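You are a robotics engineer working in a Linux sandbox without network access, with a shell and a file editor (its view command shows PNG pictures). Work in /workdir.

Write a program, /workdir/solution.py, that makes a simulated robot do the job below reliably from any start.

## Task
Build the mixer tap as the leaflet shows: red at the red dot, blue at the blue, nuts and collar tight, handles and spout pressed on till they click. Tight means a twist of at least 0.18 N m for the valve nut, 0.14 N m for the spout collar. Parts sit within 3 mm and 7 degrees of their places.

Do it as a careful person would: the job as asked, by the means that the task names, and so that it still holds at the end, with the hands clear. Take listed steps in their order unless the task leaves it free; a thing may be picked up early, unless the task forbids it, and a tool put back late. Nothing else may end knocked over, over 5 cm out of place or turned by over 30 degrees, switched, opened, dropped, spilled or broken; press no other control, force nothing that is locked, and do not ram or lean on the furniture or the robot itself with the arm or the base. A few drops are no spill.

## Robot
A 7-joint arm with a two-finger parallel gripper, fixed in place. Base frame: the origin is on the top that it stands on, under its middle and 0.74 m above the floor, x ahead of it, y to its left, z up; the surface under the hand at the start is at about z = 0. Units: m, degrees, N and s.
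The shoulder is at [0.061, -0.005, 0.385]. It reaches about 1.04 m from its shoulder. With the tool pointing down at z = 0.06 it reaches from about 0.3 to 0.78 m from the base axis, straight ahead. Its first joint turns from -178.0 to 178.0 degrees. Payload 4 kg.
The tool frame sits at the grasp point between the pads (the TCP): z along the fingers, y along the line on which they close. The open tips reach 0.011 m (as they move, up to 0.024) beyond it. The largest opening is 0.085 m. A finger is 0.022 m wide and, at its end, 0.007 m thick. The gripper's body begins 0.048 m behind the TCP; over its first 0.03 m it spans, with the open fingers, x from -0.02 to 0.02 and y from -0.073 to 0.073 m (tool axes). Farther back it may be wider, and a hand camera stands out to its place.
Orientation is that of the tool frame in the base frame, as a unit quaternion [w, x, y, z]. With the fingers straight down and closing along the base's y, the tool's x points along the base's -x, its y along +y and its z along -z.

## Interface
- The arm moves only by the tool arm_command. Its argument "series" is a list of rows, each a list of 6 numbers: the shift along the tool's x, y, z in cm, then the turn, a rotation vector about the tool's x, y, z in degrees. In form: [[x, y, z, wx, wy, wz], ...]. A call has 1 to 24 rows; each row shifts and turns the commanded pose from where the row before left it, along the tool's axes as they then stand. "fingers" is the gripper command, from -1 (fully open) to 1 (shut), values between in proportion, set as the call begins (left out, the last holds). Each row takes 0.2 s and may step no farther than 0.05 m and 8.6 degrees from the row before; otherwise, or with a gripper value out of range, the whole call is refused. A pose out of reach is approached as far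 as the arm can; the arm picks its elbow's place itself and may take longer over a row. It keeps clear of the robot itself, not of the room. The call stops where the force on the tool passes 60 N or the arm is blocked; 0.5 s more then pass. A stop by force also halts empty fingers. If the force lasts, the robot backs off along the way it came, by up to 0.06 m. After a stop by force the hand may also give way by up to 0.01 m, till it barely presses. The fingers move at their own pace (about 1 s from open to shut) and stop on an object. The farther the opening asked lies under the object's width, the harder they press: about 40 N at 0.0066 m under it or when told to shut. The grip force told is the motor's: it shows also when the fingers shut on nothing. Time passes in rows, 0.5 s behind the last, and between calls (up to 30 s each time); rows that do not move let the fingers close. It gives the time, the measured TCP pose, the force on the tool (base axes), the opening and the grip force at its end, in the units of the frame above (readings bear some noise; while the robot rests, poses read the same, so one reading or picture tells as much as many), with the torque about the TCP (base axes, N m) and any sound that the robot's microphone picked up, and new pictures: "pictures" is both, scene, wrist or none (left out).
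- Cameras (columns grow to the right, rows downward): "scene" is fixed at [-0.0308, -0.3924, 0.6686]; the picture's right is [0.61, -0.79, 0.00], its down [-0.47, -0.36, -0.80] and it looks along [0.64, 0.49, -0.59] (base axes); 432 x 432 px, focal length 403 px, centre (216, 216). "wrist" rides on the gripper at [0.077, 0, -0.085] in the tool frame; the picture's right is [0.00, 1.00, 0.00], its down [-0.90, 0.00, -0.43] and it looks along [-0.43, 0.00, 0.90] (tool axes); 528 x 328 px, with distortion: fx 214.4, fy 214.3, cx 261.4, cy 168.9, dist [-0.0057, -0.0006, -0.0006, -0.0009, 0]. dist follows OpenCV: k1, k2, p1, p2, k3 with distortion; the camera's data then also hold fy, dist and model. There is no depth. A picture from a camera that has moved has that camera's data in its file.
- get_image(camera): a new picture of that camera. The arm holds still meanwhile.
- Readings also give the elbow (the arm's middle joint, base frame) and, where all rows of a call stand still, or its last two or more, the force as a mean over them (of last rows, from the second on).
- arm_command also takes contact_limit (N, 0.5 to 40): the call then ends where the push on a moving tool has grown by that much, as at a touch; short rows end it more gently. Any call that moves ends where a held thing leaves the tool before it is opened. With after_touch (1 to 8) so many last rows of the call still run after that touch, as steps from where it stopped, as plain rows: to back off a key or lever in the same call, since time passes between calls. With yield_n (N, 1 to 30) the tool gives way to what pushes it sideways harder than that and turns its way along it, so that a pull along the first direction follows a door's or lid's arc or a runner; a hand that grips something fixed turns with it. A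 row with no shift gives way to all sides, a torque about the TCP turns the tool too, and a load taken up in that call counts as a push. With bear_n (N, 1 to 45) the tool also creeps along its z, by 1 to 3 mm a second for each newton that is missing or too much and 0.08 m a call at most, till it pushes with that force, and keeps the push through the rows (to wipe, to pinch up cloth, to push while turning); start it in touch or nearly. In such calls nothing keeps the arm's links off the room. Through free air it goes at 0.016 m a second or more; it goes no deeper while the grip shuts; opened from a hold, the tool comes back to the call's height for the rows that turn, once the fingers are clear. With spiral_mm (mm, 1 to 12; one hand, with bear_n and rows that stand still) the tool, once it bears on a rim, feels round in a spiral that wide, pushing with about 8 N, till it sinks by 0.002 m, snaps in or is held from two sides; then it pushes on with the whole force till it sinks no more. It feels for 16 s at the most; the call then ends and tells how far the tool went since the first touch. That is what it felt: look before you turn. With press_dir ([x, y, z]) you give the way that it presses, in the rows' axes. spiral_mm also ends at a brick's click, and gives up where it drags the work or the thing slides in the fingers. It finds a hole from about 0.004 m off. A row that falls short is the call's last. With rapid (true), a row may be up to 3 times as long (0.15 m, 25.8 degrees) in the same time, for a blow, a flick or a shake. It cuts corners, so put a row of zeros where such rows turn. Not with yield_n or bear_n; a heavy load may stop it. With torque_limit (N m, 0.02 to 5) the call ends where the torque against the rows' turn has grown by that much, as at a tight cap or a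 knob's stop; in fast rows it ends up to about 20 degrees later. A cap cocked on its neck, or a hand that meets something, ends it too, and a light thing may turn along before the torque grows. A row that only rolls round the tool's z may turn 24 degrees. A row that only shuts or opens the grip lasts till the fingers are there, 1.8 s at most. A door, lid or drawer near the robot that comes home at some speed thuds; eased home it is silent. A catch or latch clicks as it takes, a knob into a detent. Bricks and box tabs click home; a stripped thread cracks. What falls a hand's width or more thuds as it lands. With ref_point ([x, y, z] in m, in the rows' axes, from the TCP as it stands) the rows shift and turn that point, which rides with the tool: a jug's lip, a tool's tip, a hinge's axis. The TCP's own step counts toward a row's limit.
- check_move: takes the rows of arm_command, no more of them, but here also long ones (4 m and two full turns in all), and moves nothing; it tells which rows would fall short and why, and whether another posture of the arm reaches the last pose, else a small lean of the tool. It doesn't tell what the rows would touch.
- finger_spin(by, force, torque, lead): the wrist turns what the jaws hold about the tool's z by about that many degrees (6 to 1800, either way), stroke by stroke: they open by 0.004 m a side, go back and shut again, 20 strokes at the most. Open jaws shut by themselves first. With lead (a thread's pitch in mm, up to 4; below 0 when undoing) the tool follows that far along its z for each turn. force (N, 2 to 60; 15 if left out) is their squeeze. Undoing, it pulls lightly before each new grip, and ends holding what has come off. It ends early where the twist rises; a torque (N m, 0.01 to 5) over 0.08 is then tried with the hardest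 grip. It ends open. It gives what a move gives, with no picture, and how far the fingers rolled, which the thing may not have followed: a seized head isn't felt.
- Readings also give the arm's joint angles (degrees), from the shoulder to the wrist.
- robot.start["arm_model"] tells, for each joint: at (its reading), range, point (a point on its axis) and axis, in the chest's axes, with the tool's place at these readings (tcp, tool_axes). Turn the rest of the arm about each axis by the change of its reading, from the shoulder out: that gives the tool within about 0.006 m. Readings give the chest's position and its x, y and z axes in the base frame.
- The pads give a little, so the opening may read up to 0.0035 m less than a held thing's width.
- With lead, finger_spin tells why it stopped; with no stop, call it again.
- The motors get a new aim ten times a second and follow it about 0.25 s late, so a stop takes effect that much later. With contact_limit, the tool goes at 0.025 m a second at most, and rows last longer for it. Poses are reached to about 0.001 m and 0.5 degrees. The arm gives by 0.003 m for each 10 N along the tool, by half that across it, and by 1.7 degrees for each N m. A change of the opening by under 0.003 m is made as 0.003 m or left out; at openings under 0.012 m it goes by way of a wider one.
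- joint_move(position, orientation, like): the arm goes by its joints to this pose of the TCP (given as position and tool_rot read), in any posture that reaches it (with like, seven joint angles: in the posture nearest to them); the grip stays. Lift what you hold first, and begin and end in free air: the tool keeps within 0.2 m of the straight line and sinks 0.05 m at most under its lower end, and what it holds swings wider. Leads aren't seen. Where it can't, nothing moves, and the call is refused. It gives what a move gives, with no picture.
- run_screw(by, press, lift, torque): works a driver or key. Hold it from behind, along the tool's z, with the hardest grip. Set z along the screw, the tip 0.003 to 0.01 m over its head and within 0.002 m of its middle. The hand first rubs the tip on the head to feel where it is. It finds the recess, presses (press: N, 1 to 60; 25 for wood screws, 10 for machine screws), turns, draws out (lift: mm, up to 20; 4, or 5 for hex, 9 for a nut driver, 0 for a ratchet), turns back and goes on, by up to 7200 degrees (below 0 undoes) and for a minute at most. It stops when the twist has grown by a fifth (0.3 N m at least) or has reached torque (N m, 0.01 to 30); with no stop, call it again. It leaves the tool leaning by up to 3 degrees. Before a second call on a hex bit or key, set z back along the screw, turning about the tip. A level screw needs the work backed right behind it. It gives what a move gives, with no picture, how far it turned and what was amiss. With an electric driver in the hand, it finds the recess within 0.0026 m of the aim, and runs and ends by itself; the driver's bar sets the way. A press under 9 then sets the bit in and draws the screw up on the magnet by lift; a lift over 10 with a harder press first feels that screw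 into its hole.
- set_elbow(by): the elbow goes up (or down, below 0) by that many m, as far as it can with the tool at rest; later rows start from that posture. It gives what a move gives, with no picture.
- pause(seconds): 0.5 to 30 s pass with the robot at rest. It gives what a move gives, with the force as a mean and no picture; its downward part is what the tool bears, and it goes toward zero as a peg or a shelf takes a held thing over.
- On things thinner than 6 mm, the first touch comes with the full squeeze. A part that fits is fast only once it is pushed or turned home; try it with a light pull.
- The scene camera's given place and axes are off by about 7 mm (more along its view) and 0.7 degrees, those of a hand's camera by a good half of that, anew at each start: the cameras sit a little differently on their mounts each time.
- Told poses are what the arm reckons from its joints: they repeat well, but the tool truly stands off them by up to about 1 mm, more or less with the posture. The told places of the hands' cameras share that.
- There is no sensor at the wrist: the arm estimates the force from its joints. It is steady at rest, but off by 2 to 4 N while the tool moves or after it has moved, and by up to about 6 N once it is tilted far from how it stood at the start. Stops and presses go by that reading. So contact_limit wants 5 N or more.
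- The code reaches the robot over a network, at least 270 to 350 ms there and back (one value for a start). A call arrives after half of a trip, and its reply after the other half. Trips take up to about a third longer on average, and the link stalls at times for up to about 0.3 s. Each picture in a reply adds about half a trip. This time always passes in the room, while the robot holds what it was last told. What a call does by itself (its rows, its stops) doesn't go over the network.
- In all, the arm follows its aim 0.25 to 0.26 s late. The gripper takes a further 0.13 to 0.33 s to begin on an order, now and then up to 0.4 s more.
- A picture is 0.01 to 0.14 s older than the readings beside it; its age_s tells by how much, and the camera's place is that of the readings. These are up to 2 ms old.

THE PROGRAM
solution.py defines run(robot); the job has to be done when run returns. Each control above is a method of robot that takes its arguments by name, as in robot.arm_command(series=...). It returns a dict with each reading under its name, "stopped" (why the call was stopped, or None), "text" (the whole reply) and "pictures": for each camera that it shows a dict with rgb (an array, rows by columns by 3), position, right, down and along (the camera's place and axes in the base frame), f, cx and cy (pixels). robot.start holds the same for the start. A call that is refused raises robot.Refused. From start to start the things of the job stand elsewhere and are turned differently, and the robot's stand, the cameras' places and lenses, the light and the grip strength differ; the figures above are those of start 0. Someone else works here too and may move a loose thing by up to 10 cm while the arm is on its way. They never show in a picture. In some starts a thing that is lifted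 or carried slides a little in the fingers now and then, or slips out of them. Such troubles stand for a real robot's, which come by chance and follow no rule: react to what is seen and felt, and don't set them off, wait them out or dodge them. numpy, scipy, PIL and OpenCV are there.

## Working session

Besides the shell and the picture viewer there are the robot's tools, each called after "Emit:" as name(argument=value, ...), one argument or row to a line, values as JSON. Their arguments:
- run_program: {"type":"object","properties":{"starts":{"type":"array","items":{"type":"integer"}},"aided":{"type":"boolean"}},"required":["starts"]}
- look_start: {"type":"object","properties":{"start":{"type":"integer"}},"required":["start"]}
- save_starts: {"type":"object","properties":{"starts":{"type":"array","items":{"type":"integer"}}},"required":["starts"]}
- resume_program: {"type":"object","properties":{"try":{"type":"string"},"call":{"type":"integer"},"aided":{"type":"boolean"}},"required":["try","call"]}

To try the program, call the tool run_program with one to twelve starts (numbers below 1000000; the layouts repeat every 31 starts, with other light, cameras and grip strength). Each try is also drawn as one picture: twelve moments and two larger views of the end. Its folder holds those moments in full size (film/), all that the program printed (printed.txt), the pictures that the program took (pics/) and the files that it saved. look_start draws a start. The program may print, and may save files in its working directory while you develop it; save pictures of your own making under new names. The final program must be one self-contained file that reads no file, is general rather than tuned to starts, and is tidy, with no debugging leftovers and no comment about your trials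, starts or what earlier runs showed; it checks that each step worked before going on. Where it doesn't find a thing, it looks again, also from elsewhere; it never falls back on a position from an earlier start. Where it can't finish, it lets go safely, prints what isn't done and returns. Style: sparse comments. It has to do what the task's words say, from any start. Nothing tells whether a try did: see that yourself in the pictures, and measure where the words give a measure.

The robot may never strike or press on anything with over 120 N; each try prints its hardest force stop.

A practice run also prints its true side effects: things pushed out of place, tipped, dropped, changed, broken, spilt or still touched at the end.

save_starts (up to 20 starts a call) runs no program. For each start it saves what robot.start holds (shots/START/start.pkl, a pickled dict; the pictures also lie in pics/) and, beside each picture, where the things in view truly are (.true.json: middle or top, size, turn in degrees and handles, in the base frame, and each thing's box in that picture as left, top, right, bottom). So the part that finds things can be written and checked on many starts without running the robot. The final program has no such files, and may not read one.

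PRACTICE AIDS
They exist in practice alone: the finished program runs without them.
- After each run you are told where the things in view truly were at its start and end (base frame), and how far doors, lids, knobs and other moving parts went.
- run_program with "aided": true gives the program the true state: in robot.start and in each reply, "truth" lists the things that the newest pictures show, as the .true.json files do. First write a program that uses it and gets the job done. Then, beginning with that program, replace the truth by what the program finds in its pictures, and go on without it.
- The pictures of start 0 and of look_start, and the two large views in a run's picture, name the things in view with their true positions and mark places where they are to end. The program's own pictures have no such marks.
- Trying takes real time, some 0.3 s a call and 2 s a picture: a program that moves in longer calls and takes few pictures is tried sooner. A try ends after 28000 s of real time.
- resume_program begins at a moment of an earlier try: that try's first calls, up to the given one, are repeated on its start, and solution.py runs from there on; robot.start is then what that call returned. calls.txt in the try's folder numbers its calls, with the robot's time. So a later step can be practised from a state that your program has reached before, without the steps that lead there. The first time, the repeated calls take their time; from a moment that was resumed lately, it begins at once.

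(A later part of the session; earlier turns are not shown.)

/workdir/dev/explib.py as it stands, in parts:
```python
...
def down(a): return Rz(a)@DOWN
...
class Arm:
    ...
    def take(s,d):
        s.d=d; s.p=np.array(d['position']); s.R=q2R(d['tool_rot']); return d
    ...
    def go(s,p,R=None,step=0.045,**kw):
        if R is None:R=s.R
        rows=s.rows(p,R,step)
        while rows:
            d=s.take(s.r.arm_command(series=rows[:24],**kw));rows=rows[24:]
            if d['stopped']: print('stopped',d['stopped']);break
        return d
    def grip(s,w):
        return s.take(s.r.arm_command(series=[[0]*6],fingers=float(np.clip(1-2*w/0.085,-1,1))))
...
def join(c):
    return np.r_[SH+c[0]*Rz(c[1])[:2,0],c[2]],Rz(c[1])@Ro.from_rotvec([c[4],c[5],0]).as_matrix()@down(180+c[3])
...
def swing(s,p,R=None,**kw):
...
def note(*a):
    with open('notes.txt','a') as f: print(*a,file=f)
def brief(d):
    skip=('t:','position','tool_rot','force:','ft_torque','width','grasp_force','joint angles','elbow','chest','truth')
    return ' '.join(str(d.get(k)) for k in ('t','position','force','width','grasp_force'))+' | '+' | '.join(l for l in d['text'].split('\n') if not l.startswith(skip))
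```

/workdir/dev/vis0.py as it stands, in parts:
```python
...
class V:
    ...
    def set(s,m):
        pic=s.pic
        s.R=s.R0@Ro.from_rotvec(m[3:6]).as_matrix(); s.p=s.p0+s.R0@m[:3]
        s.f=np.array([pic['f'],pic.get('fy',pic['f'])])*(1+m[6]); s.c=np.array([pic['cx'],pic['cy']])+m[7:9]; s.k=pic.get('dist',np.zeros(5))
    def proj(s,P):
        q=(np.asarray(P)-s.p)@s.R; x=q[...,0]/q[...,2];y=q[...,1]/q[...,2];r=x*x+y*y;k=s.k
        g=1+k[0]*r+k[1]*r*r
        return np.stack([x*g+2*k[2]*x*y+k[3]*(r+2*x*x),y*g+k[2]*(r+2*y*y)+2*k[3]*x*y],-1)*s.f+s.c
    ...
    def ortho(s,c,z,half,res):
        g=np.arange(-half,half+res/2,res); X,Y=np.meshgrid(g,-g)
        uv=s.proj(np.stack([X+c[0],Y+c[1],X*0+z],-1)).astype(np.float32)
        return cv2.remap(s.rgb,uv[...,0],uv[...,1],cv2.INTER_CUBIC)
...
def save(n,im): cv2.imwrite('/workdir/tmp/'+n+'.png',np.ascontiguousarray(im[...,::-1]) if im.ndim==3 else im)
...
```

```bash
cd /workdir && cat runs/007_start3/notes.txt; python3 -c "
import cv2,pickle,numpy as np
L=pickle.load(open('runs/007_start3/log.pkl','rb'))
ims=[l[3]['rgb'][...,::-1] for l in L]
ims=[ims[i] for i in (12,14,17,18,19,23)]
cv2.imwrite('tmp/a.png',cv2.resize(np.vstack([np.hstack(ims[r*2:r*2+2]) for r in range(3)]),None,fx=1.6,fy=1.6,interpolation=cv2.INTER_CUBIC))
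"
```

```text
0.085 78.2 [0.5997, 0.0498, 0.0794] [-0.5, 0.4, 0.3] 0.0853 0.1 | mean force: [-0.64, 0.28, 0.27] | joints allow a turn about the tool's z of: [130.0, -310.0]
0.07 80.2 [0.5997, 0.0499, 0.0794] [-0.5, 0.4, 0.4] 0.0704 0.1 | mean force: [-0.5, 0.38, 0.31] | joints allow a turn about the tool's z of: [130.0, -310.0]
0.055 82.3 [0.5997, 0.0499, 0.0794] [-0.6, 0.3, 0.3] 0.0552 0.2 | mean force: [-0.51, 0.4, 0.3] | joints allow a turn about the tool's z of: [130.0, -310.0]
0.04 84.2 [0.5997, 0.0499, 0.0794] [-0.5, 0.4, 0.2] 0.0403 0.0 | mean force: [-0.56, 0.38, 0.28] | joints allow a turn about the tool's z of: [130.0, -310.0]
0.025 86.2 [0.5997, 0.0498, 0.0793] [-0.6, 0.3, 0.3] 0.0251 0.0 | mean force: [-0.55, 0.37, 0.29] | joints allow a turn about the tool's z of: [130.0, -310.0]
0.01 88.2 [0.5997, 0.0498, 0.0793] [-0.5, 0.3, 0.4] 0.0105 0.1 | mean force: [-0.54, 0.34, 0.35] | joints allow a turn about the tool's z of: [130.0, -310.0]
0 90.3 [0.5997, 0.0498, 0.0793] [-0.5, 0.5, 0.3] 0.0 36.8 | mean force: [-0.52, 0.36, 0.36] | joints allow a turn about the tool's z of: [130.0, -310.0]
92.1 [0.5994, 0.05, 0.0404] [-0.5, -0.1, 0.3] 0.0 36.9 | joints allow a turn about the tool's z of: [130.0, -310.0]
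94.0 [0.5994, 0.0498, 0.0238] [-0.7, 0.1, 1.4] 0.0 36.8 | joints allow a turn about the tool's z of: [130.0, -310.0] | stopped in row 1: the force on the tool changed by as much as was asked; the commanded pose now lies on the row's line, as far along as the tool got
95.5 [0.5996, 0.0499, 0.0238] [-0.3, 0.3, 0.6] 0.0 37.0 | mean force: [-0.2, 0.26, 0.68] | joints allow a turn about the tool's z of: [130.0, -310.0]
96.5 [0.6, 0.0498, 0.034] [-0.4, 0.0, -1.0] 0.0 36.4 | joints allow a turn about the tool's z of: [130.0, -310.0]
97.5 [0.5999, 0.0498, 0.0338] [-0.3, 0.1, -1.2] 0.0 36.6 | joints allow a turn about the tool's z of: [130.0, -310.0]
98.7 [0.5999, 0.0498, 0.0339] [-0.1, 0.1, -1.0] 0.0 36.8 | joints allow a turn about the tool's z of: [130.0, -310.0]
99.8 [0.5999, 0.0498, 0.0339] [-0.2, 0.2, -1.0] 0.0 36.4 | joints allow a turn about the tool's z of: [130.0, -310.0]
100.8 [0.5994, 0.0486, 0.0337] [-0.3, -0.5, 0.1] 0.0 36.7 | joints allow a turn about the tool's z of: [130.0, -310.0]
101.9 [0.5995, 0.0487, 0.0338] [-0.4, -0.4, -0.2] 0.0 36.4 | joints allow a turn about the tool's z of: [130.0, -310.0]
103.0 [0.5995, 0.0487, 0.0338] [-0.6, -0.5, 0.0] 0.0 37.0 | joints allow a turn about the tool's z of: [130.0, -310.0]
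104.0 [0.6004, 0.0473, 0.0337] [-0.5, 0.1, -0.7] 0.0 36.7 | joints allow a turn about the tool's z of: [130.0, -310.0]
105.1 [0.6003, 0.0474, 0.0336] [-0.6, 0.3, -0.5] 0.0 36.6 | joints allow a turn about the tool's z of: [130.0, -310.0]
106.1 [0.5993, 0.0508, 0.0503] [-0.3, 0.0, -0.2] 0.0 36.5 | joints allow a turn about the tool's z of: [130.0, -310.0] [ 0.081  0.081 -0.   ]
107.1 [0.6005, 0.0492, 0.0501] [0.3, -0.1, -0.5] 0.0 36.8 | joints allow a turn about the tool's z of: [130.0, -310.0] [-0.2431 -0.081  -0.    ]
108.2 [0.5999, 0.0508, 0.0501] [-0.2, 0.5, -0.7] 0.0 36.8 | joints allow a turn about the tool's z of: [130.0, -310.0] [ 0.081  0.081 -0.081]
109.2 [0.5996, 0.0491, 0.0495] [0.0, -0.3, -0.6] 0.0 36.8 | joints allow a turn about the tool's z of: [130.0, -310.0] [ 0.      0.1621 -0.    ]
110.5 [0.5491, 0.1003, 0.1004] [-0.1, 0.8, -0.8] 0.0 36.6 | joints allow a turn about the tool's z of: [130.0, -330.0] [-0.081 -0.081 -0.   ]
111.6 [0.5515, 0.1, 0.1002] [-0.3, -0.4, -0.8] 0.0 36.5 | joints allow a turn about the tool's z of: [130.0, -330.0] [-0.2431 -0.081  -0.    ]
112.6 [0.5496, 0.0996, 0.0998] [-1.1, -0.3, -0.1] 0.0 37.0 | joints allow a turn about the tool's z of: [130.0, -330.0] [ 0.3242 -0.     -0.    ]
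113.7 [0.5498, 0.1008, 0.1] [-1.0, 0.1, -0.1] 0.0 36.7 | joints allow a turn about the tool's z of: [130.0, -330.0] [-0.2431 -0.081  -0.    ]
115.0 [0.5501, 0.0991, 0.0492] [0.0, 0.0, 0.4] 0.0 36.6 | joints allow a turn about the tool's z of: [130.0, -330.0] [ 0.      0.1621 -0.    ]
116.0 [0.5508, 0.1003, 0.0514] [-0.6, 0.4, -0.2] 0.0 37.1 | joints allow a turn about the tool's z of: [130.0, -330.0] [ 0.081  0.081 -0.   ]
117.0 [0.5495, 0.1005, 0.0496] [0.4, 0.9, 0.2] 0.0 36.5 | joints allow a turn about the tool's z of: [130.0, -330.0] [ 0.081  0.081 -0.   ]
118.1 [0.5503, 0.1, 0.0493] [0.0, 0.2, 0.6] 0.0 37.3 | joints allow a turn about the tool's z of: [130.0, -330.0] [ 0.081  0.081 -0.081]
```

View /workdir/tmp/a.png

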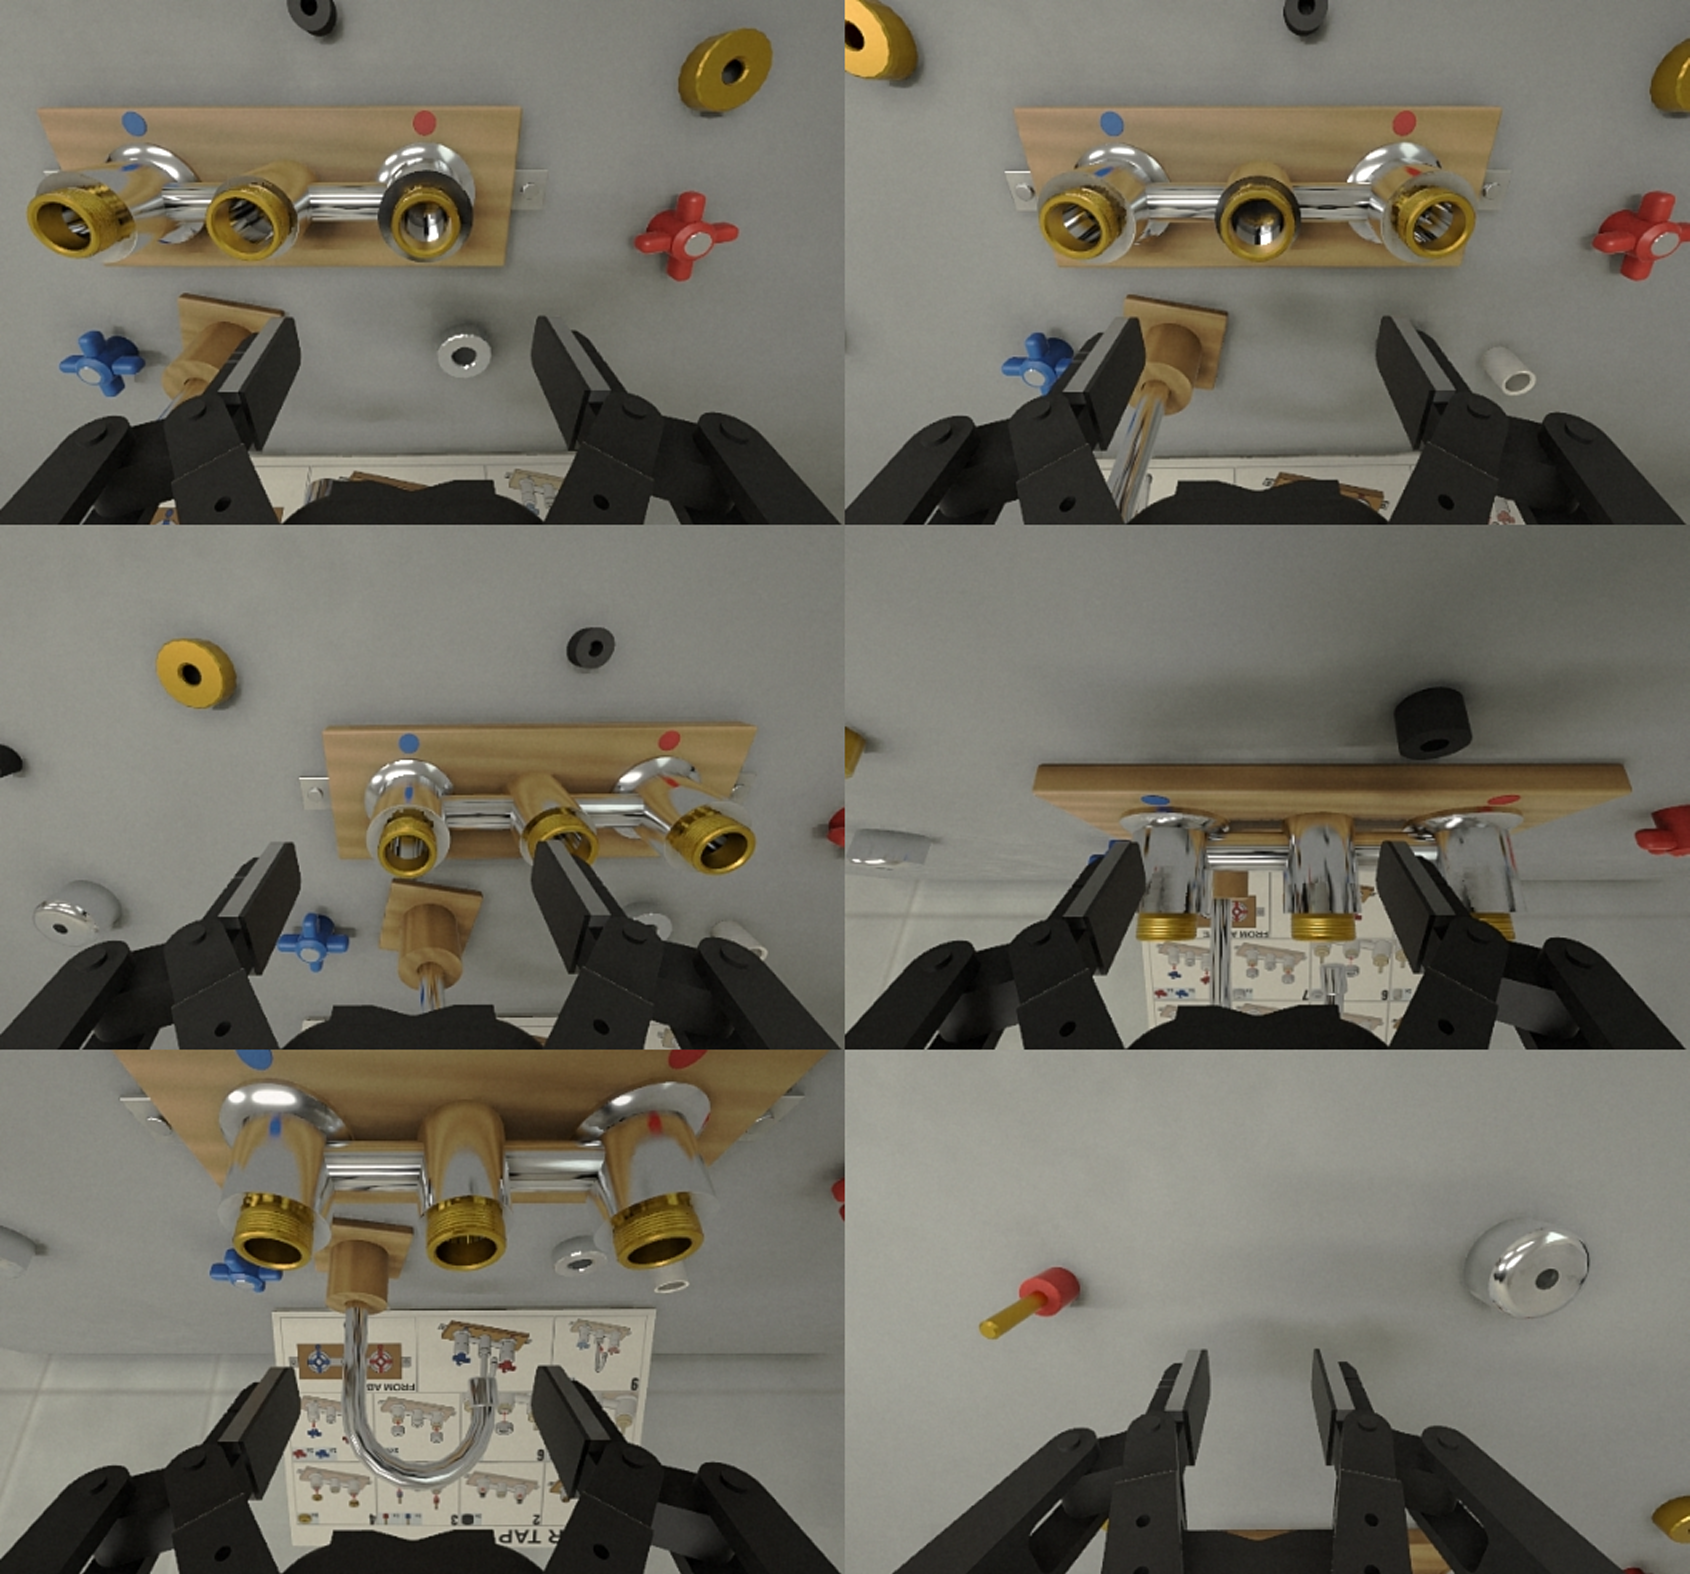

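```bash
cd /workdir && cat > tmp/t.py <<'EOF'
import sys; sys.path.insert(0,'/workdir/dev')
from vis0 import *
L=pickle.load(open('runs/007_start3/log.pkl','rb'))
vs=[V(l[3]) for l in L[:20]]
m=np.array([0.0016,0.0032,0.0016,-0.003,0.005,0.002,0,0,0])
D=np.array([[0.4378,0.2433,0.016],[0.5818,0.2444,0.016]])
def dot(v,P,k):
    c=P[:2].copy()
    for it in range(4):
        o=v.ortho(c,P[2],0.012,0.0003).astype(float)
        R,G,B=o.transpose(2,0,1)
        f=(R-1.6*G+0.5*B) if k==0 else (B-0.5*R)
        g=np.arange(-40,41)*0.0003;X,Y=np.meshgrid(g,-g);r=np.hypot(X,Y)
        lo=np.median(f[(r>0.008)&(r<0.01)]);hi=np.percentile(f[r<0.008],85)
        w=np.clip(((f-lo)/(hi-lo+1e-9)-0.25)/0.5,0,1)*(r<(0.012 if it==0 else 0.0078))
        c=c+[(w*X).sum()/(w.sum()+1e-9),(w*Y).sum()/(w.sum()+1e-9)]
    return v.proj(np.r_[c,P[2]]),np.sqrt(w.sum()/np.pi)*.3,hi-lo,o
for free in (0,0,0,1):
    obs=[];ims=[]
    for i,v in enumerate(vs):
        v.set(m)
        for k in (0,1):
            uv,r,con,o=dot(v,D[k],k);ims.append(o.astype(np.uint8))
            if 5<r<7 and con>30 and i<18: obs.append((i,k,uv,r))
    def res(x):
        mm=x[:9].copy()
        for v in vs:v.set(mm)
        return np.r_[np.concatenate([vs[i].proj(x[9+3*k:12+3*k])-uv for i,k,uv,r in obs]),x[:3]/0.004*.2,x[3:6]/0.007*.2,x[6:9]*np.array([100,1,1])*(0.02 if free else 100)]
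    r=least_squares(res,np.r_[m,D.ravel()],x_scale='jac');m=r.x[:9];D=r.x[9:].reshape(2,3)
    C=np.sqrt(np.diag(np.linalg.inv(r.jac.T@r.jac)))*r.fun.std()
    print(m[:3]*1e3,np.degrees(m[3:6]),m[6:],D.ravel(),r.fun[:-9].std(),len(obs),np.median([o[3] for o in obs]));print('   sd',C[:3]*1e3,np.degrees(C[3:6]),C[6:9],C[9:]*1e3)
    if not free: np.save('tmp/m3.npy',m)
print(np.round(r.fun[:-9],2))
for v in vs:v.set(np.load('tmp/m3.npy'))
ims=[]
for z in (0.07,0.075,0.08,0.085):
    ims.append(np.mean([v.ortho([0.51,0.2795],z,0.1,0.00025)[300:500] for v in vs[:16]],0).astype(np.uint8))
save('a',np.vstack(ims))
EOF
python3 tmp/t.py
```

```text
[ 2.6554  5.7616 -6.4868] [-0.2305 -0.0293  0.4832] [ 0.     -0.     -0.0001] [0.4354 0.243  0.0163 0.5858 0.2428 0.0157] 0.9382728938115505 30 5.643901836789476
   sd [ 0.922   7.1448 14.7898] [0.1658 0.1656 0.1456] [0.0001 0.0088 0.0088] [ 0.4449  0.418  16.4424  0.4117  0.3693 16.3831]
[ 2.545   5.8361 -6.7487] [-0.2449 -0.0115  0.5017] [ 0.     -0.     -0.0001] [0.4355 0.243  0.0166 0.5859 0.2428 0.0159] 0.9436849164937697 30 5.807926391798102
   sd [ 0.9275  7.187  14.8771] [0.1667 0.1666 0.1465] [0.0001 0.0088 0.0088] [ 0.4475  0.4206 16.5395  0.4142  0.3716 16.4798]
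[ 2.5361  5.8376 -6.7607] [-0.246  -0.0099  0.503 ] [ 0.     -0.     -0.0001] [0.4355 0.243  0.0167 0.5859 0.2428 0.0159] 0.9437470086808784 30 5.808308949327409
   sd [ 0.9276  7.1875 14.8782] [0.1667 0.1666 0.1465] [0.0001 0.0088 0.0088] [ 0.4476  0.4206 16.5407  0.4142  0.3717 16.4811]
[ 2.3442  5.6853 -7.9522] [0.7617 0.0043 0.5245] [ 0.0115 -0.0613 -3.9401] [0.4356 0.243  0.0167 0.5859 0.2427 0.0159] 0.9021335837331579 30 5.808429968058899
   sd [ 0.9517  6.9084 14.2864] [0.5343 0.2995 0.1483] [0.0068 1.2761 2.247 ] [ 0.4328  0.4106 15.9352  0.397   0.3696 15.957 ]
[ 0.61 -0.16  0.47  0.06  0.44 -0.44  0.88 -0.57  0.16 -0.72  0.29 -1.   -0.27  0.06 -3.66  4.85 -0.14 -0.73  0.1   0.05 -0.24 -0.75  0.47 -0.54  1.56 -0.82 -0.2   0.87  0.2  -0.09 -0.38  0.04  0.05
 -0.45 -0.15 -0.3  -0.16  0.35  0.21  0.46 -0.01  0.16 -0.27  0.22 -0.04  0.23  0.18  0.42  0.22 -0.32 -0.25 -0.25 -0.21 -0.18 -0.32  0.22  0.56 -0.37 -0.12 -0.31]
```

View /workdir/tmp/a.png

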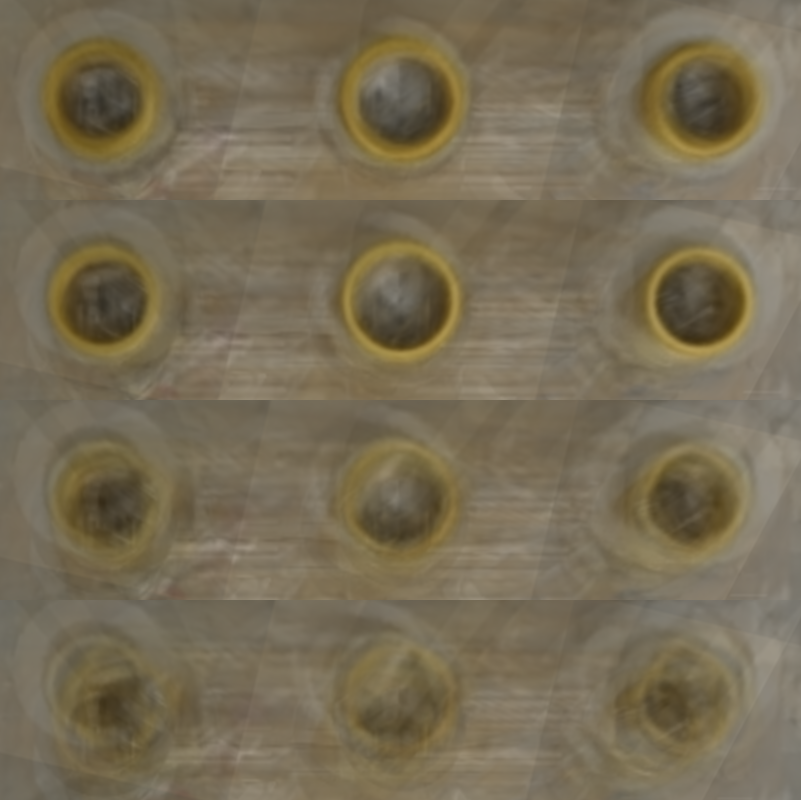

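```bash
cd /workdir && cat >> dev/explib.py <<'EOF'
def tip(w): return 0.0108+np.sqrt(0.0575**2-(w/2-0.0055)**2)-0.044
class X(Arm):
    def __init__(s,robot):
        super().__init__(robot); s.log=[]; s.T=robot.start.get('truth')
    def snap(s,tag,name=None,cam='wrist'):
        d=s.r.get_image(camera=cam); s.T=d['truth']; s.log.append((s.d['position'],s.d['tool_rot'],s.d['joint angles'],d['pictures'][cam],d['truth'],s.d['width'],tag))
        pickle.dump(s.log,open('log.pkl','wb'))
        if name:
            t=s.near(name); note('   TRUE',tag,t and (t['centre'],t['yaw'],t['tilt'],t['foot_top_z']))
    def near(s,name,p=None):
        p=s.p if p is None else p
        c=[t for t in s.T if t['name']==name]
        return min(c,key=lambda t:np.linalg.norm(np.array(t['centre'][:2])-p[:2])) if c else None
    def over(s,xy,z,R,h=0.24):
        if s.p[2]<h-0.01: s.go(np.r_[s.p[:2],h])
        s.swing(np.r_[xy,h],R); s.go(np.r_[xy,z],R)
    def settle(s,p,R,tol=0.0004):
        for i in range(6):
            e=p-s.p
            if np.linalg.norm(e[:2])<tol and abs(e[2])<0.001: break
            s.go(s.p+e*0.6,R)
        note('   settle',i,(p-s.p)*1e3)
    def pick(s,name,xy,w,ztip,R,squeeze=None):
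        s.over(xy,0.09,R); s.grip(w+0.02); s.snap('pre'); xy=np.array(s.near(name)['centre'][:2])
        p=np.r_[xy,ztip+tip(w)]; s.go(p,R); s.settle(p,R)
        note('grip',name,brief(s.grip(0 if squeeze is None else w-squeeze))); s.go(np.r_[xy,0.1],R); note(brief(s.d)); s.snap('held',name)
    def cmd(s,tag,series,**kw):
        d=s.take(s.r.arm_command(series=series,**kw)); note(tag,brief(d)); return d
S=np.array([(0.4356,0.2797),(0.5107,0.2796),(0.5858,0.2795)]);TOP=0.075
Z=[[0]*6]
EOF
cat dev/explib.py - > solution.py <<'EOF'
def run(robot):
    a=X(robot); R=down(90)
    a.grip(0.02); a.over(S[1],0.11,R); note('touch',brief(a.go(np.r_[S[1],0.09],R,step=0.002,contact_limit=5)))
    a.pick('seat seal',[0.488,0.194],0.0195,0.007,R,0.003)
    a.over(S[0],TOP+0.007+tip(.02)+0.004,R); a.settle(np.r_[S[0],a.p[2]],R); a.snap('above','seat seal')
    note('ins',brief(a.go(np.r_[S[0],TOP+tip(.02)+0.001],R,step=0.003,contact_limit=5))); a.snap('in','seat seal')
    note('open',brief(a.grip(0.035))); a.go(np.r_[S[0]+[0,0.05],0.13],R); a.snap('rel','seat seal')
    a.pick('red cartridge',[0.704,0.035],0.008,0.036,down(180))
    a.over(S[0],TOP+0.036+tip(.008)+0.004,R); a.settle(np.r_[S[0],a.p[2]],R); a.snap('above','red cartridge')
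    note('ins',brief(a.go(np.r_[S[0],TOP+tip(.02)+0.001],R,step=0.003,contact_limit=5))); a.snap('in','red cartridge')
    a.cmd('bear',Z*8,bear_n=12,spiral_mm=3); a.snap('bear','red cartridge')
    note('open',brief(a.grip(0.035))); a.go(np.r_[S[0],0.16],R); a.snap('rel','red cartridge');note(a.near('seat seal'))
    a.pick('valve nut',[0.284,0.22],0.036,0.003,down(180))
    a.over(S[0],0.15,R); a.settle(np.r_[S[0],a.p[2]],R); a.snap('above','valve nut')
    note('ins',brief(a.go(np.r_[S[0],TOP+0.01],R,step=0.003,contact_limit=5))); a.snap('in','valve nut')
    a.cmd('bear',Z*8,bear_n=6); a.snap('bear','valve nut')
    for i in range(3):
        d=a.take(robot.finger_spin(by=360,force=25,torque=0.25,lead=1.5)); note(brief(d),d['ft_torque']); a.snap('spin','valve nut')
    a.go(np.r_[S[0],0.16]); a.snap('rel','valve nut')
EOF
```

```text
(no output)
```

Emit:
run_program(
  starts=[3],
  aided=true,
)

```text
start 3: the program ran to its end; ended at 244 s after 89 calls; force stops 0; side effects: none; picture: runs/008_start3/film.png
truly, at the start (base frame, m): seat seal middle [0.488, 0.194, 0.007], turned -164.0 degrees; red cartridge middle [0.704, 0.035, 0.027], turned -37.0 degrees; valve shroud middle [0.474, 0.024, 0.014], turned -17.0 degrees; seat seal middle [0.842, 0.254, 0.007], turned -94.0 degrees; blue cartridge middle [0.168, 0.186, 0.027], turned 17.0 degrees; valve shroud middle [0.838, 0.374, 0.014], turned 97.0 degrees; spout bush middle [0.332, 0.407, 0.014], turned -107.0 degrees; valve nut middle [0.284, 0.22, 0.007], turned 107.0 degrees; red tap handle middle [0.283, 0.304, 0.014], turned 9.0 degrees; valve nut middle [0.701, 0.204, 0.007], turned -68.0 degrees; blue tap handle middle [0.662, 0.399, 0.014], turned -2.0 degrees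; spout collar middle [0.406, 0.396, 0.007], turned 103.0 degrees; swan spout middle [0.527, 0.401, 0.089], turned -102.0 degrees; leaflet middle [0.481, 0.609, 0.133], turned 1.0 degrees; spout block middle [0.573, 0.391, 0.024], turned -12.0 degrees
truly, at the end (base frame, m): red cartridge middle [0.435, 0.28, 0.081], turned -123.0 degrees; valve shroud middle [0.474, 0.024, 0.014], turned -17.0 degrees; seat seal middle [0.842, 0.254, 0.007], turned -94.0 degrees; blue cartridge middle [0.168, 0.186, 0.027], turned 17.0 degrees; valve shroud middle [0.838, 0.374, 0.014], turned 97.0 degrees; spout bush middle [0.332, 0.407, 0.014], turned -107.0 degrees; valve nut middle [0.435, 0.28, 0.071], turned 23.0 degrees; red tap handle middle [0.283, 0.304, 0.014], turned 9.0 degrees; valve nut middle [0.701, 0.204, 0.007], turned -68.0 degrees; blue tap handle middle [0.662, 0.399, 0.014], turned -2.0 degrees; spout collar middle [0.406, 0.396, 0.007], turned 103.0 degrees; swan spout middle [0.527, 0.401, 0.089], turned -102.0 degrees; spout block middle [0.573, 0.391, 0.024], turned -12.0 degrees; leaflet middle [0.481, 0.609, 0.133], turned 1.0 degrees
stopped stopped in row 10: the force on the tool changed by as much as was asked; the commanded pose now lies on the row's line, as far along as the tool got
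stopped stopped in row 10: the force on the tool changed by as much as was asked; the commanded pose now lies on the row's line, as far along as the tool got
stopped stopped in row 20: the force on the tool changed by as much as was asked; the commanded pose now lies on the row's line, as far along as the tool got
```

```bash
cd /workdir && cat > dev/show.py <<'EOF'
import cv2,pickle,numpy as np,glob,sys
run=sorted(glob.glob('/workdir/runs/*'))[-1]
print(run); print(''.join(l.replace("joints allow a turn about the tool's z of",'J') for l in open(run+'/notes.txt')))
L=pickle.load(open(run+'/log.pkl','rb'))
ims=[]
for l in L:
    im=np.ascontiguousarray(l[3]['rgb'][...,::-1])
    im=cv2.resize(im[88:328,140:380] if im.shape[1]==528 else im,(300,300),interpolation=cv2.INTER_CUBIC)
    cv2.putText(im,l[6],(3,14),0,0.5,(0,255,255)); ims.append(im)
while len(ims)%6: ims.append(ims[0]*0)
cv2.imwrite('/workdir/tmp/a.png',np.vstack([np.hstack(ims[i:i+6]) for i in range(0,len(ims),6)]))
EOF
python3 dev/show.py
```

```text
/workdir/runs/008_start3
touch 15.2 [0.5109, 0.2795, 0.0963] [0.1, 0.7, 1.5] 0.0195 0.5 | J: [100.0, -340.0] | stopped in row 10: the force on the tool changed by as much as was asked; the commanded pose now lies on the row's line, as far along as the tool got
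   settle 2 [ 0.      0.1    -0.2573]
grip seat seal 28.5 [0.488, 0.194, 0.0305] [-0.1, 0.3, 0.8] 0.0177 8.5 | mean force: [-0.22, 0.24, 0.67] | J: [120.0, -340.0]
29.7 [0.4884, 0.1937, 0.1006] [0.1, 0.5, -1.3] 0.0177 8.4 | J: [120.0, -340.0]
   TRUE held ([0.488, 0.193, 0.078], -163.0, 1, [0.07, 0.085])
   settle 2 [ 0.1 -0.2  0.3]
   TRUE above ([0.435, 0.279, 0.087], -163.0, 1, [0.08, 0.095])
ins 40.5 [0.4349, 0.2796, 0.1001] [-0.5, -0.4, -0.1] 0.0177 8.4 | J: [100.0, -360.0]
   TRUE in ([0.435, 0.279, 0.077], -163.0, 0, [0.07, 0.084])
open 42.5 [0.4351, 0.2798, 0.1004] [-0.5, -0.5, 0.1] 0.0353 0.1 | mean force: [-0.4, -0.37, -0.06] | J: [100.0, -360.0]
   TRUE rel ([0.435, 0.279, 0.047], -159.0, 0, [0.04, 0.054])
   settle 5 [ 0.      0.2    -0.1196]
grip red cartridge 61.0 [0.704, 0.0346, 0.0602] [0.2, -0.1, -0.4] 0.0081 49.7 | mean force: [0.2, 0.05, -0.47] | J: [200.0, -200.0]
62.1 [0.7036, 0.0352, 0.0996] [1.9, 0.3, 0.4] 0.0081 0.3 | J: [200.0, -200.0]
   TRUE held ([0.704, 0.035, 0.066], -34.0, 1, [0.038, 0.093])
   settle 4 [-0.1 -0.3  0.3]
   TRUE above ([0.436, 0.281, 0.104], -124.0, 1, [0.077, 0.131])
ins 76.3 [0.4356, 0.28, 0.1155] [-0.5, -0.4, 4.5] 0.0081 50.1 | J: [100.0, -350.0] | stopped in row 10: the force on the tool changed by as much as was asked; the commanded pose now lies on the row's line, as far along as the tool got
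   TRUE in ([0.436, 0.28, 0.081], -124.0, 0, [0.054, 0.108])
bear 87.2 [0.4331, 0.2791, 0.1123] [1.9, 1.3, 2.6] 0.0081 49.1 | mean force: [-0.09, -0.08, 8.28] | J: [110.0, -360.0] | the tool went since the first touch: [-0.0026, -0.001, -0.0022] | stopped in row 8: it sank and bears again, or is held from two sides; the commanded pose is now the measured one
   TRUE bear ([0.434, 0.28, 0.081], -123.0, 1, [0.054, 0.108])
open 90.2 [0.433, 0.2791, 0.1124] [1.4, 1.2, 0.5] 0.0357 0.0 | mean force: [1.42, 1.15, 0.55] | J: [110.0, -360.0]
   TRUE rel ([0.435, 0.28, 0.081], -123.0, 0, [0.054, 0.108])
{'name': 'seat seal', 'centre': [0.435, 0.279, 0.047], 'size': [0.02, 0.019, 0.014], 'yaw': -160.0, 'tilt': 0, 'foot_top_z': [0.04, 0.054]}
   settle 2 [ 0.2     0.1    -0.4751]
grip valve nut 105.8 [0.2838, 0.2201, 0.0265] [0.1, -0.3, 0.5] 0.0347 49.6 | mean force: [0.2, -0.21, 0.48] | J: [220.0, -300.0]
107.2 [0.2843, 0.219, 0.0998] [0.4, 0.0, -1.1] 0.0347 49.9 | J: [210.0, -290.0]
   TRUE held ([0.284, 0.219, 0.08], 106.0, 0, [0.073, 0.087])
   settle 5 [ 0.   0.  -0.5]
   TRUE above ([0.435, 0.28, 0.13], 16.0, 0, [0.123, 0.137])
ins 125.8 [0.4351, 0.2797, 0.095] [0.2, 0.3, 1.7] 0.0347 50.4 | J: [100.0, -360.0] | stopped in row 20: the force on the tool changed by as much as was asked; the commanded pose now lies on the row's line, as far along as the tool got
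   TRUE in ([0.435, 0.28, 0.075], 16.0, 0, [0.068, 0.082])
bear 128.8 [0.4351, 0.2797, 0.0949] [-0.9, -0.4, 5.8] 0.0347 49.5 | mean force: [-0.78, -0.3, 5.4] | J: [100.0, -360.0]
   TRUE bear ([0.435, 0.28, 0.075], 16.0, 0, [0.068, 0.082])
163.3 [0.4349, 0.2794, 0.0939] [0.6, 0.1, 0.4] 0.0521 0.0 | mean force: [0.67, 0.21, 0.24] | fingers rolled: 360.0 | strokes: 3 [-0.04, 0.07, -0.11]
   TRUE spin ([0.435, 0.28, 0.074], 16.0, 0, [0.067, 0.081])
197.9 [0.4347, 0.2794, 0.0927] [1.0, 0.4, 0.3] 0.0521 0.0 | mean force: [1.07, 0.38, 0.28] | fingers rolled: 360.0 | strokes: 3 [-0.07, 0.12, -0.08]
   TRUE spin ([0.435, 0.28, 0.072], 15.0, 0, [0.065, 0.079])
241.8 [0.4348, 0.2795, 0.0913] [0.6, 0.4, -0.4] 0.0521 0.0 | mean force: [0.6, 0.38, -0.35] | fingers rolled: 322.0 | strokes: 4 | stopped: the twist at the wrist rose to the torque asked for [-0.07, 0.04, -0.16]
   TRUE spin ([0.435, 0.28, 0.071], 23.0, 0, [0.064, 0.078])
   TRUE rel ([0.435, 0.28, 0.071], 23.0, 0, [0.064, 0.078])
```

View /workdir/tmp/a.png

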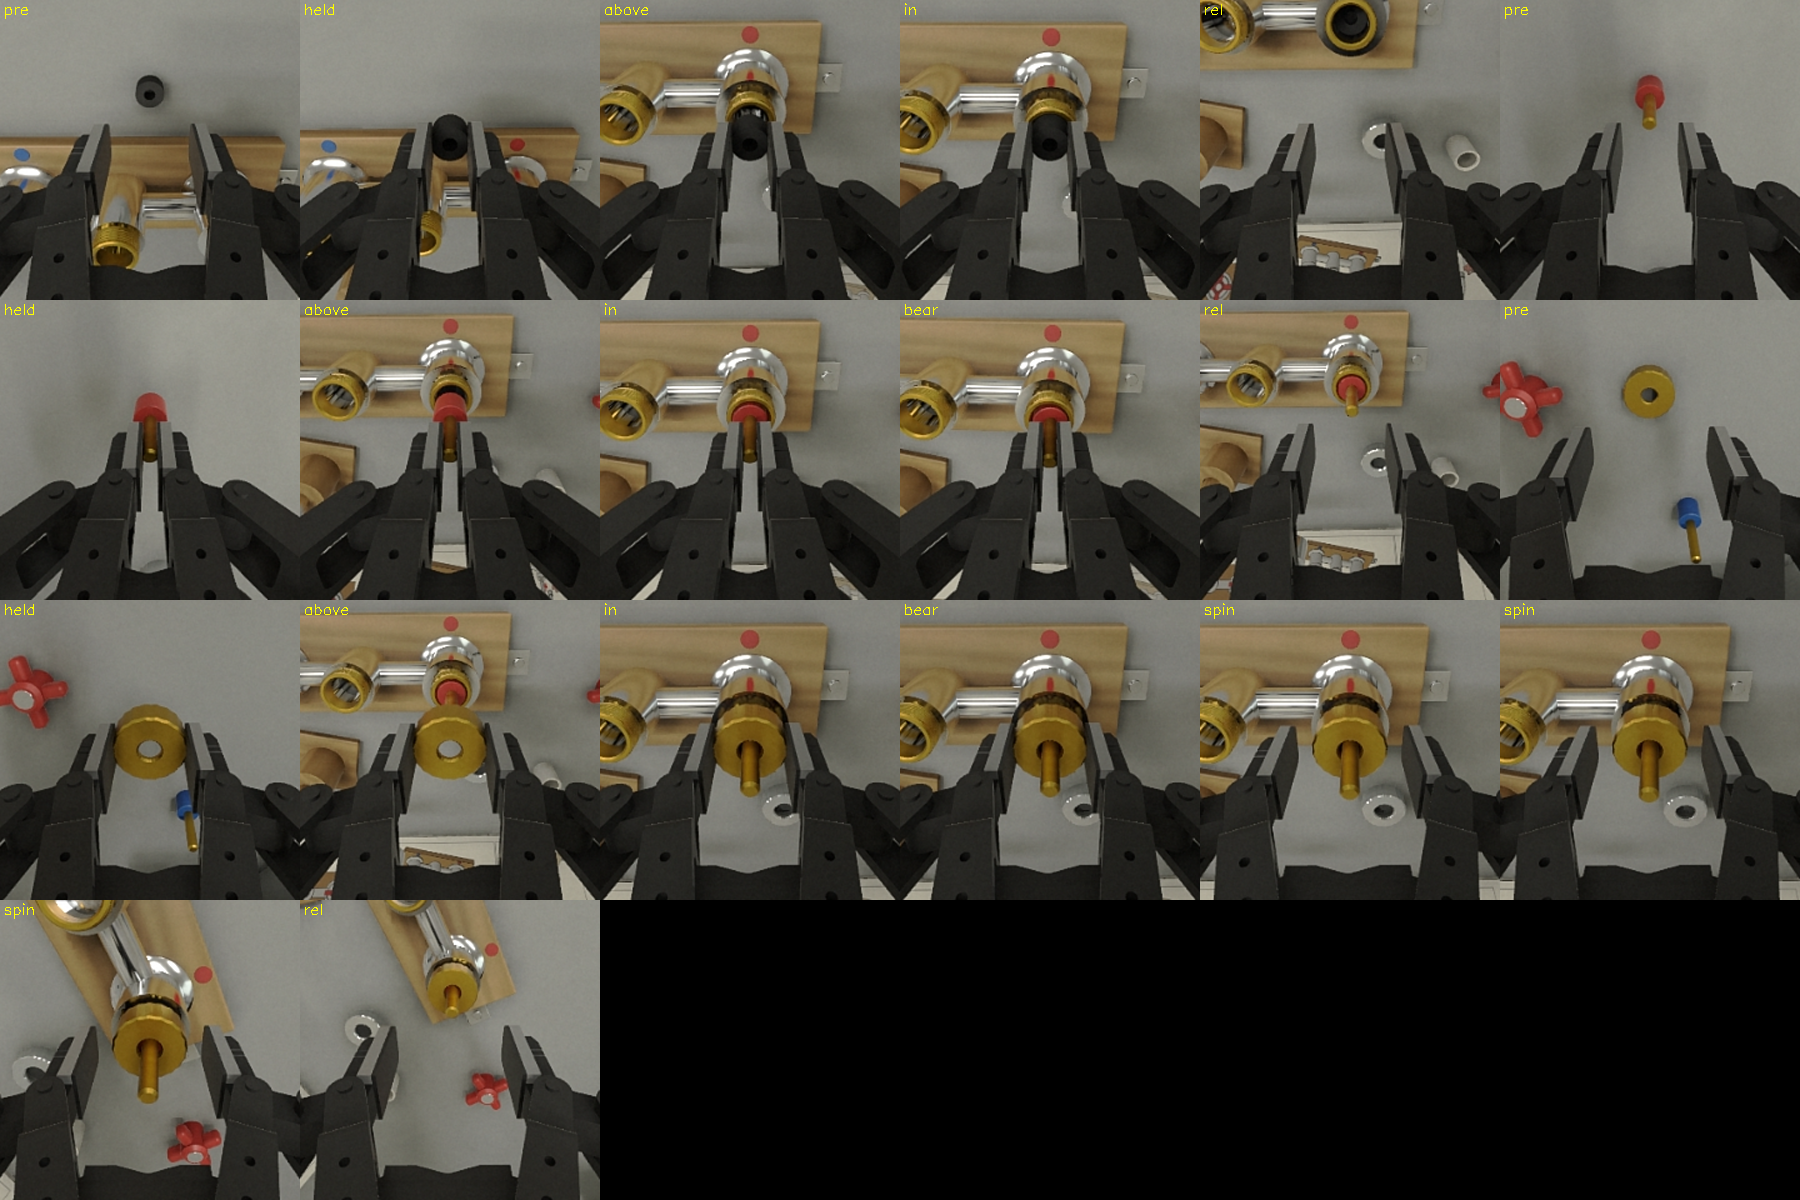

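```bash
cd /workdir && cat dev/explib.py - > solution.py <<'EOF'
def run(robot):
    a=X.__new__(X); a.r=robot; a.log=[]; a.take(robot.pause(seconds=0.5)); R=down(90)
    a.pick('spout bush',[0.332,0.407],0.022,0.014,down(140),0.004)
    a.over(S[1],TOP+0.014+tip(.02)+0.004,R); a.settle(np.r_[S[1],a.p[2]],R); a.snap('above','spout bush')
    note('ins',brief(a.go(np.r_[S[1],TOP+tip(.02)-0.001],R,step=0.003,contact_limit=5))); a.snap('in','spout bush')
    note('open',brief(a.grip(0.035))); a.go(np.r_[S[1],0.2],R); a.go(np.r_[S[1]+[0,0.02],0.13],R); a.snap('rel','spout bush')
    a.pick('spout collar',[0.406,0.396],0.039,0.003,down(180))
    a.over(S[1],0.11,R); a.settle(np.r_[S[1],a.p[2]],R); a.snap('above','spout collar')
    note('ins',brief(a.go(np.r_[S[1],TOP+0.0],R,step=0.003,contact_limit=5))); a.snap('in','spout collar')
    a.cmd('bear',Z*8,bear_n=6)
    for i in range(3):
        d=a.take(robot.finger_spin(by=1500,force=25,torque=0.2,lead=1.5)); note(brief(d),d['ft_torque']); a.snap('spin','spout collar')
        if d['stopped']: break
    note(d['stopped'])
    a.pick('valve shroud',[0.474,0.024],0.044,0.008,down(180))
    a.over(S[0],0.15,R); a.settle(np.r_[S[0],a.p[2]],R); a.snap('above','valve shroud')
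    note('ins',brief(a.go(np.r_[S[0],TOP+0.0],R,step=0.003,contact_limit=5))); a.snap('in','valve shroud')
    a.cmd('bear',Z*8,bear_n=10); a.snap('bear','valve shroud')
    a.cmd('bear',Z*8,bear_n=30); a.snap('bear','valve shroud')
    note('open',brief(a.grip(0.06))); a.go(np.r_[S[0],0.15],R); a.snap('rel','valve shroud')
    a.pick('red tap handle',[0.283,0.304],0.054,0.008,down(189))
    a.over(S[0],0.15,R); a.settle(np.r_[S[0],a.p[2]],R); a.snap('above','red tap handle')
    note('ins',brief(a.go(np.r_[S[0],TOP+0.0],R,step=0.003,contact_limit=5))); a.snap('in','red tap handle')
    for f in (10,20,30,40):
        a.cmd('bear',Z*8,bear_n=f); a.snap('bear','red tap handle')
    note('open',brief(a.grip(0.07))); a.go(np.r_[S[0],0.15],R); a.snap('rel','red tap handle')
    a.over([0.527,0.401],0.22,down(168)); a.snap('sp','swan spout')
    for yaw in (78,168,258):
      for off in (0.077,0.0,-0.06):
        R=down(yaw); a.swing(np.r_[0.527,0.401,0.23]-off*R[:,0],R); a.snap('sp')
EOF
```

```text
(no output)
```

Emit:
resume_program(
  try="runs/008_start3",
  call=89,
  aided=true,
)

```text
start 3: the program ran to its end; ended at 530 s after 130 calls; force stops 0; side effects: spout block was pushed out of place; picture: runs/009_start3/film.png
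truly, at the start (base frame, m): seat seal middle [0.488, 0.194, 0.007], turned -164.0 degrees; red cartridge middle [0.704, 0.035, 0.027], turned -37.0 degrees; valve shroud middle [0.474, 0.024, 0.014], turned -17.0 degrees; seat seal middle [0.842, 0.254, 0.007], turned -94.0 degrees; blue cartridge middle [0.168, 0.186, 0.027], turned 17.0 degrees; valve shroud middle [0.838, 0.374, 0.014], turned 97.0 degrees; spout bush middle [0.332, 0.407, 0.014], turned -107.0 degrees; valve nut middle [0.284, 0.22, 0.007], turned 107.0 degrees; red tap handle middle [0.283, 0.304, 0.014], turned 9.0 degrees; valve nut middle [0.701, 0.204, 0.007], turned -68.0 degrees; blue tap handle middle [0.662, 0.399, 0.014], turned -2.0 degrees; spout collar middle [0.406, 0.396, 0.007], turned 103.0 degrees; swan spout middle [0.527, 0.401, 0.089], turned -102.0 degrees; leaflet middle [0.481, 0.609, 0.133], turned 1.0 degrees; spout block middle [0.573, 0.391, 0.024], turned -12.0 degrees
truly, at the end (base frame, m): valve shroud middle [0.436, 0.28, 0.074], turned -103.0 degrees; seat seal middle [0.842, 0.254, 0.007], turned -94.0 degrees; blue cartridge middle [0.168, 0.186, 0.027], turned 17.0 degrees; valve shroud middle [0.838, 0.374, 0.014], turned 97.0 degrees; spout bush middle [0.51, 0.28, 0.061], turned -156.0 degrees; red tap handle middle [0.435, 0.28, 0.104], turned -90.0 degrees; valve nut middle [0.701, 0.204, 0.007], turned -68.0 degrees; blue tap handle middle [0.714, 0.391, 0.014], turned -10.0 degrees; spout collar middle [0.51, 0.28, 0.071], turned 21.0 degrees; swan spout middle [0.526, 0.401, 0.04], turned -105.0 degrees; leaflet middle [0.481, 0.609, 0.133], turned 1.0 degrees; spout block middle [0.604, 0.38, 0.042], turned -16.0 degrees
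stopped stopped in row 7: the force on the tool changed by as much as was asked; the commanded pose now lies on the row's line, as far along as the tool got
stopped stopped in row 22: the force on the tool changed by as much as was asked; the commanded pose now lies on the row's line, as far along as the tool got
stopped stopped in row 11: the force on the tool changed by as much as was asked; the commanded pose now lies on the row's line, as far along as the tool got
```

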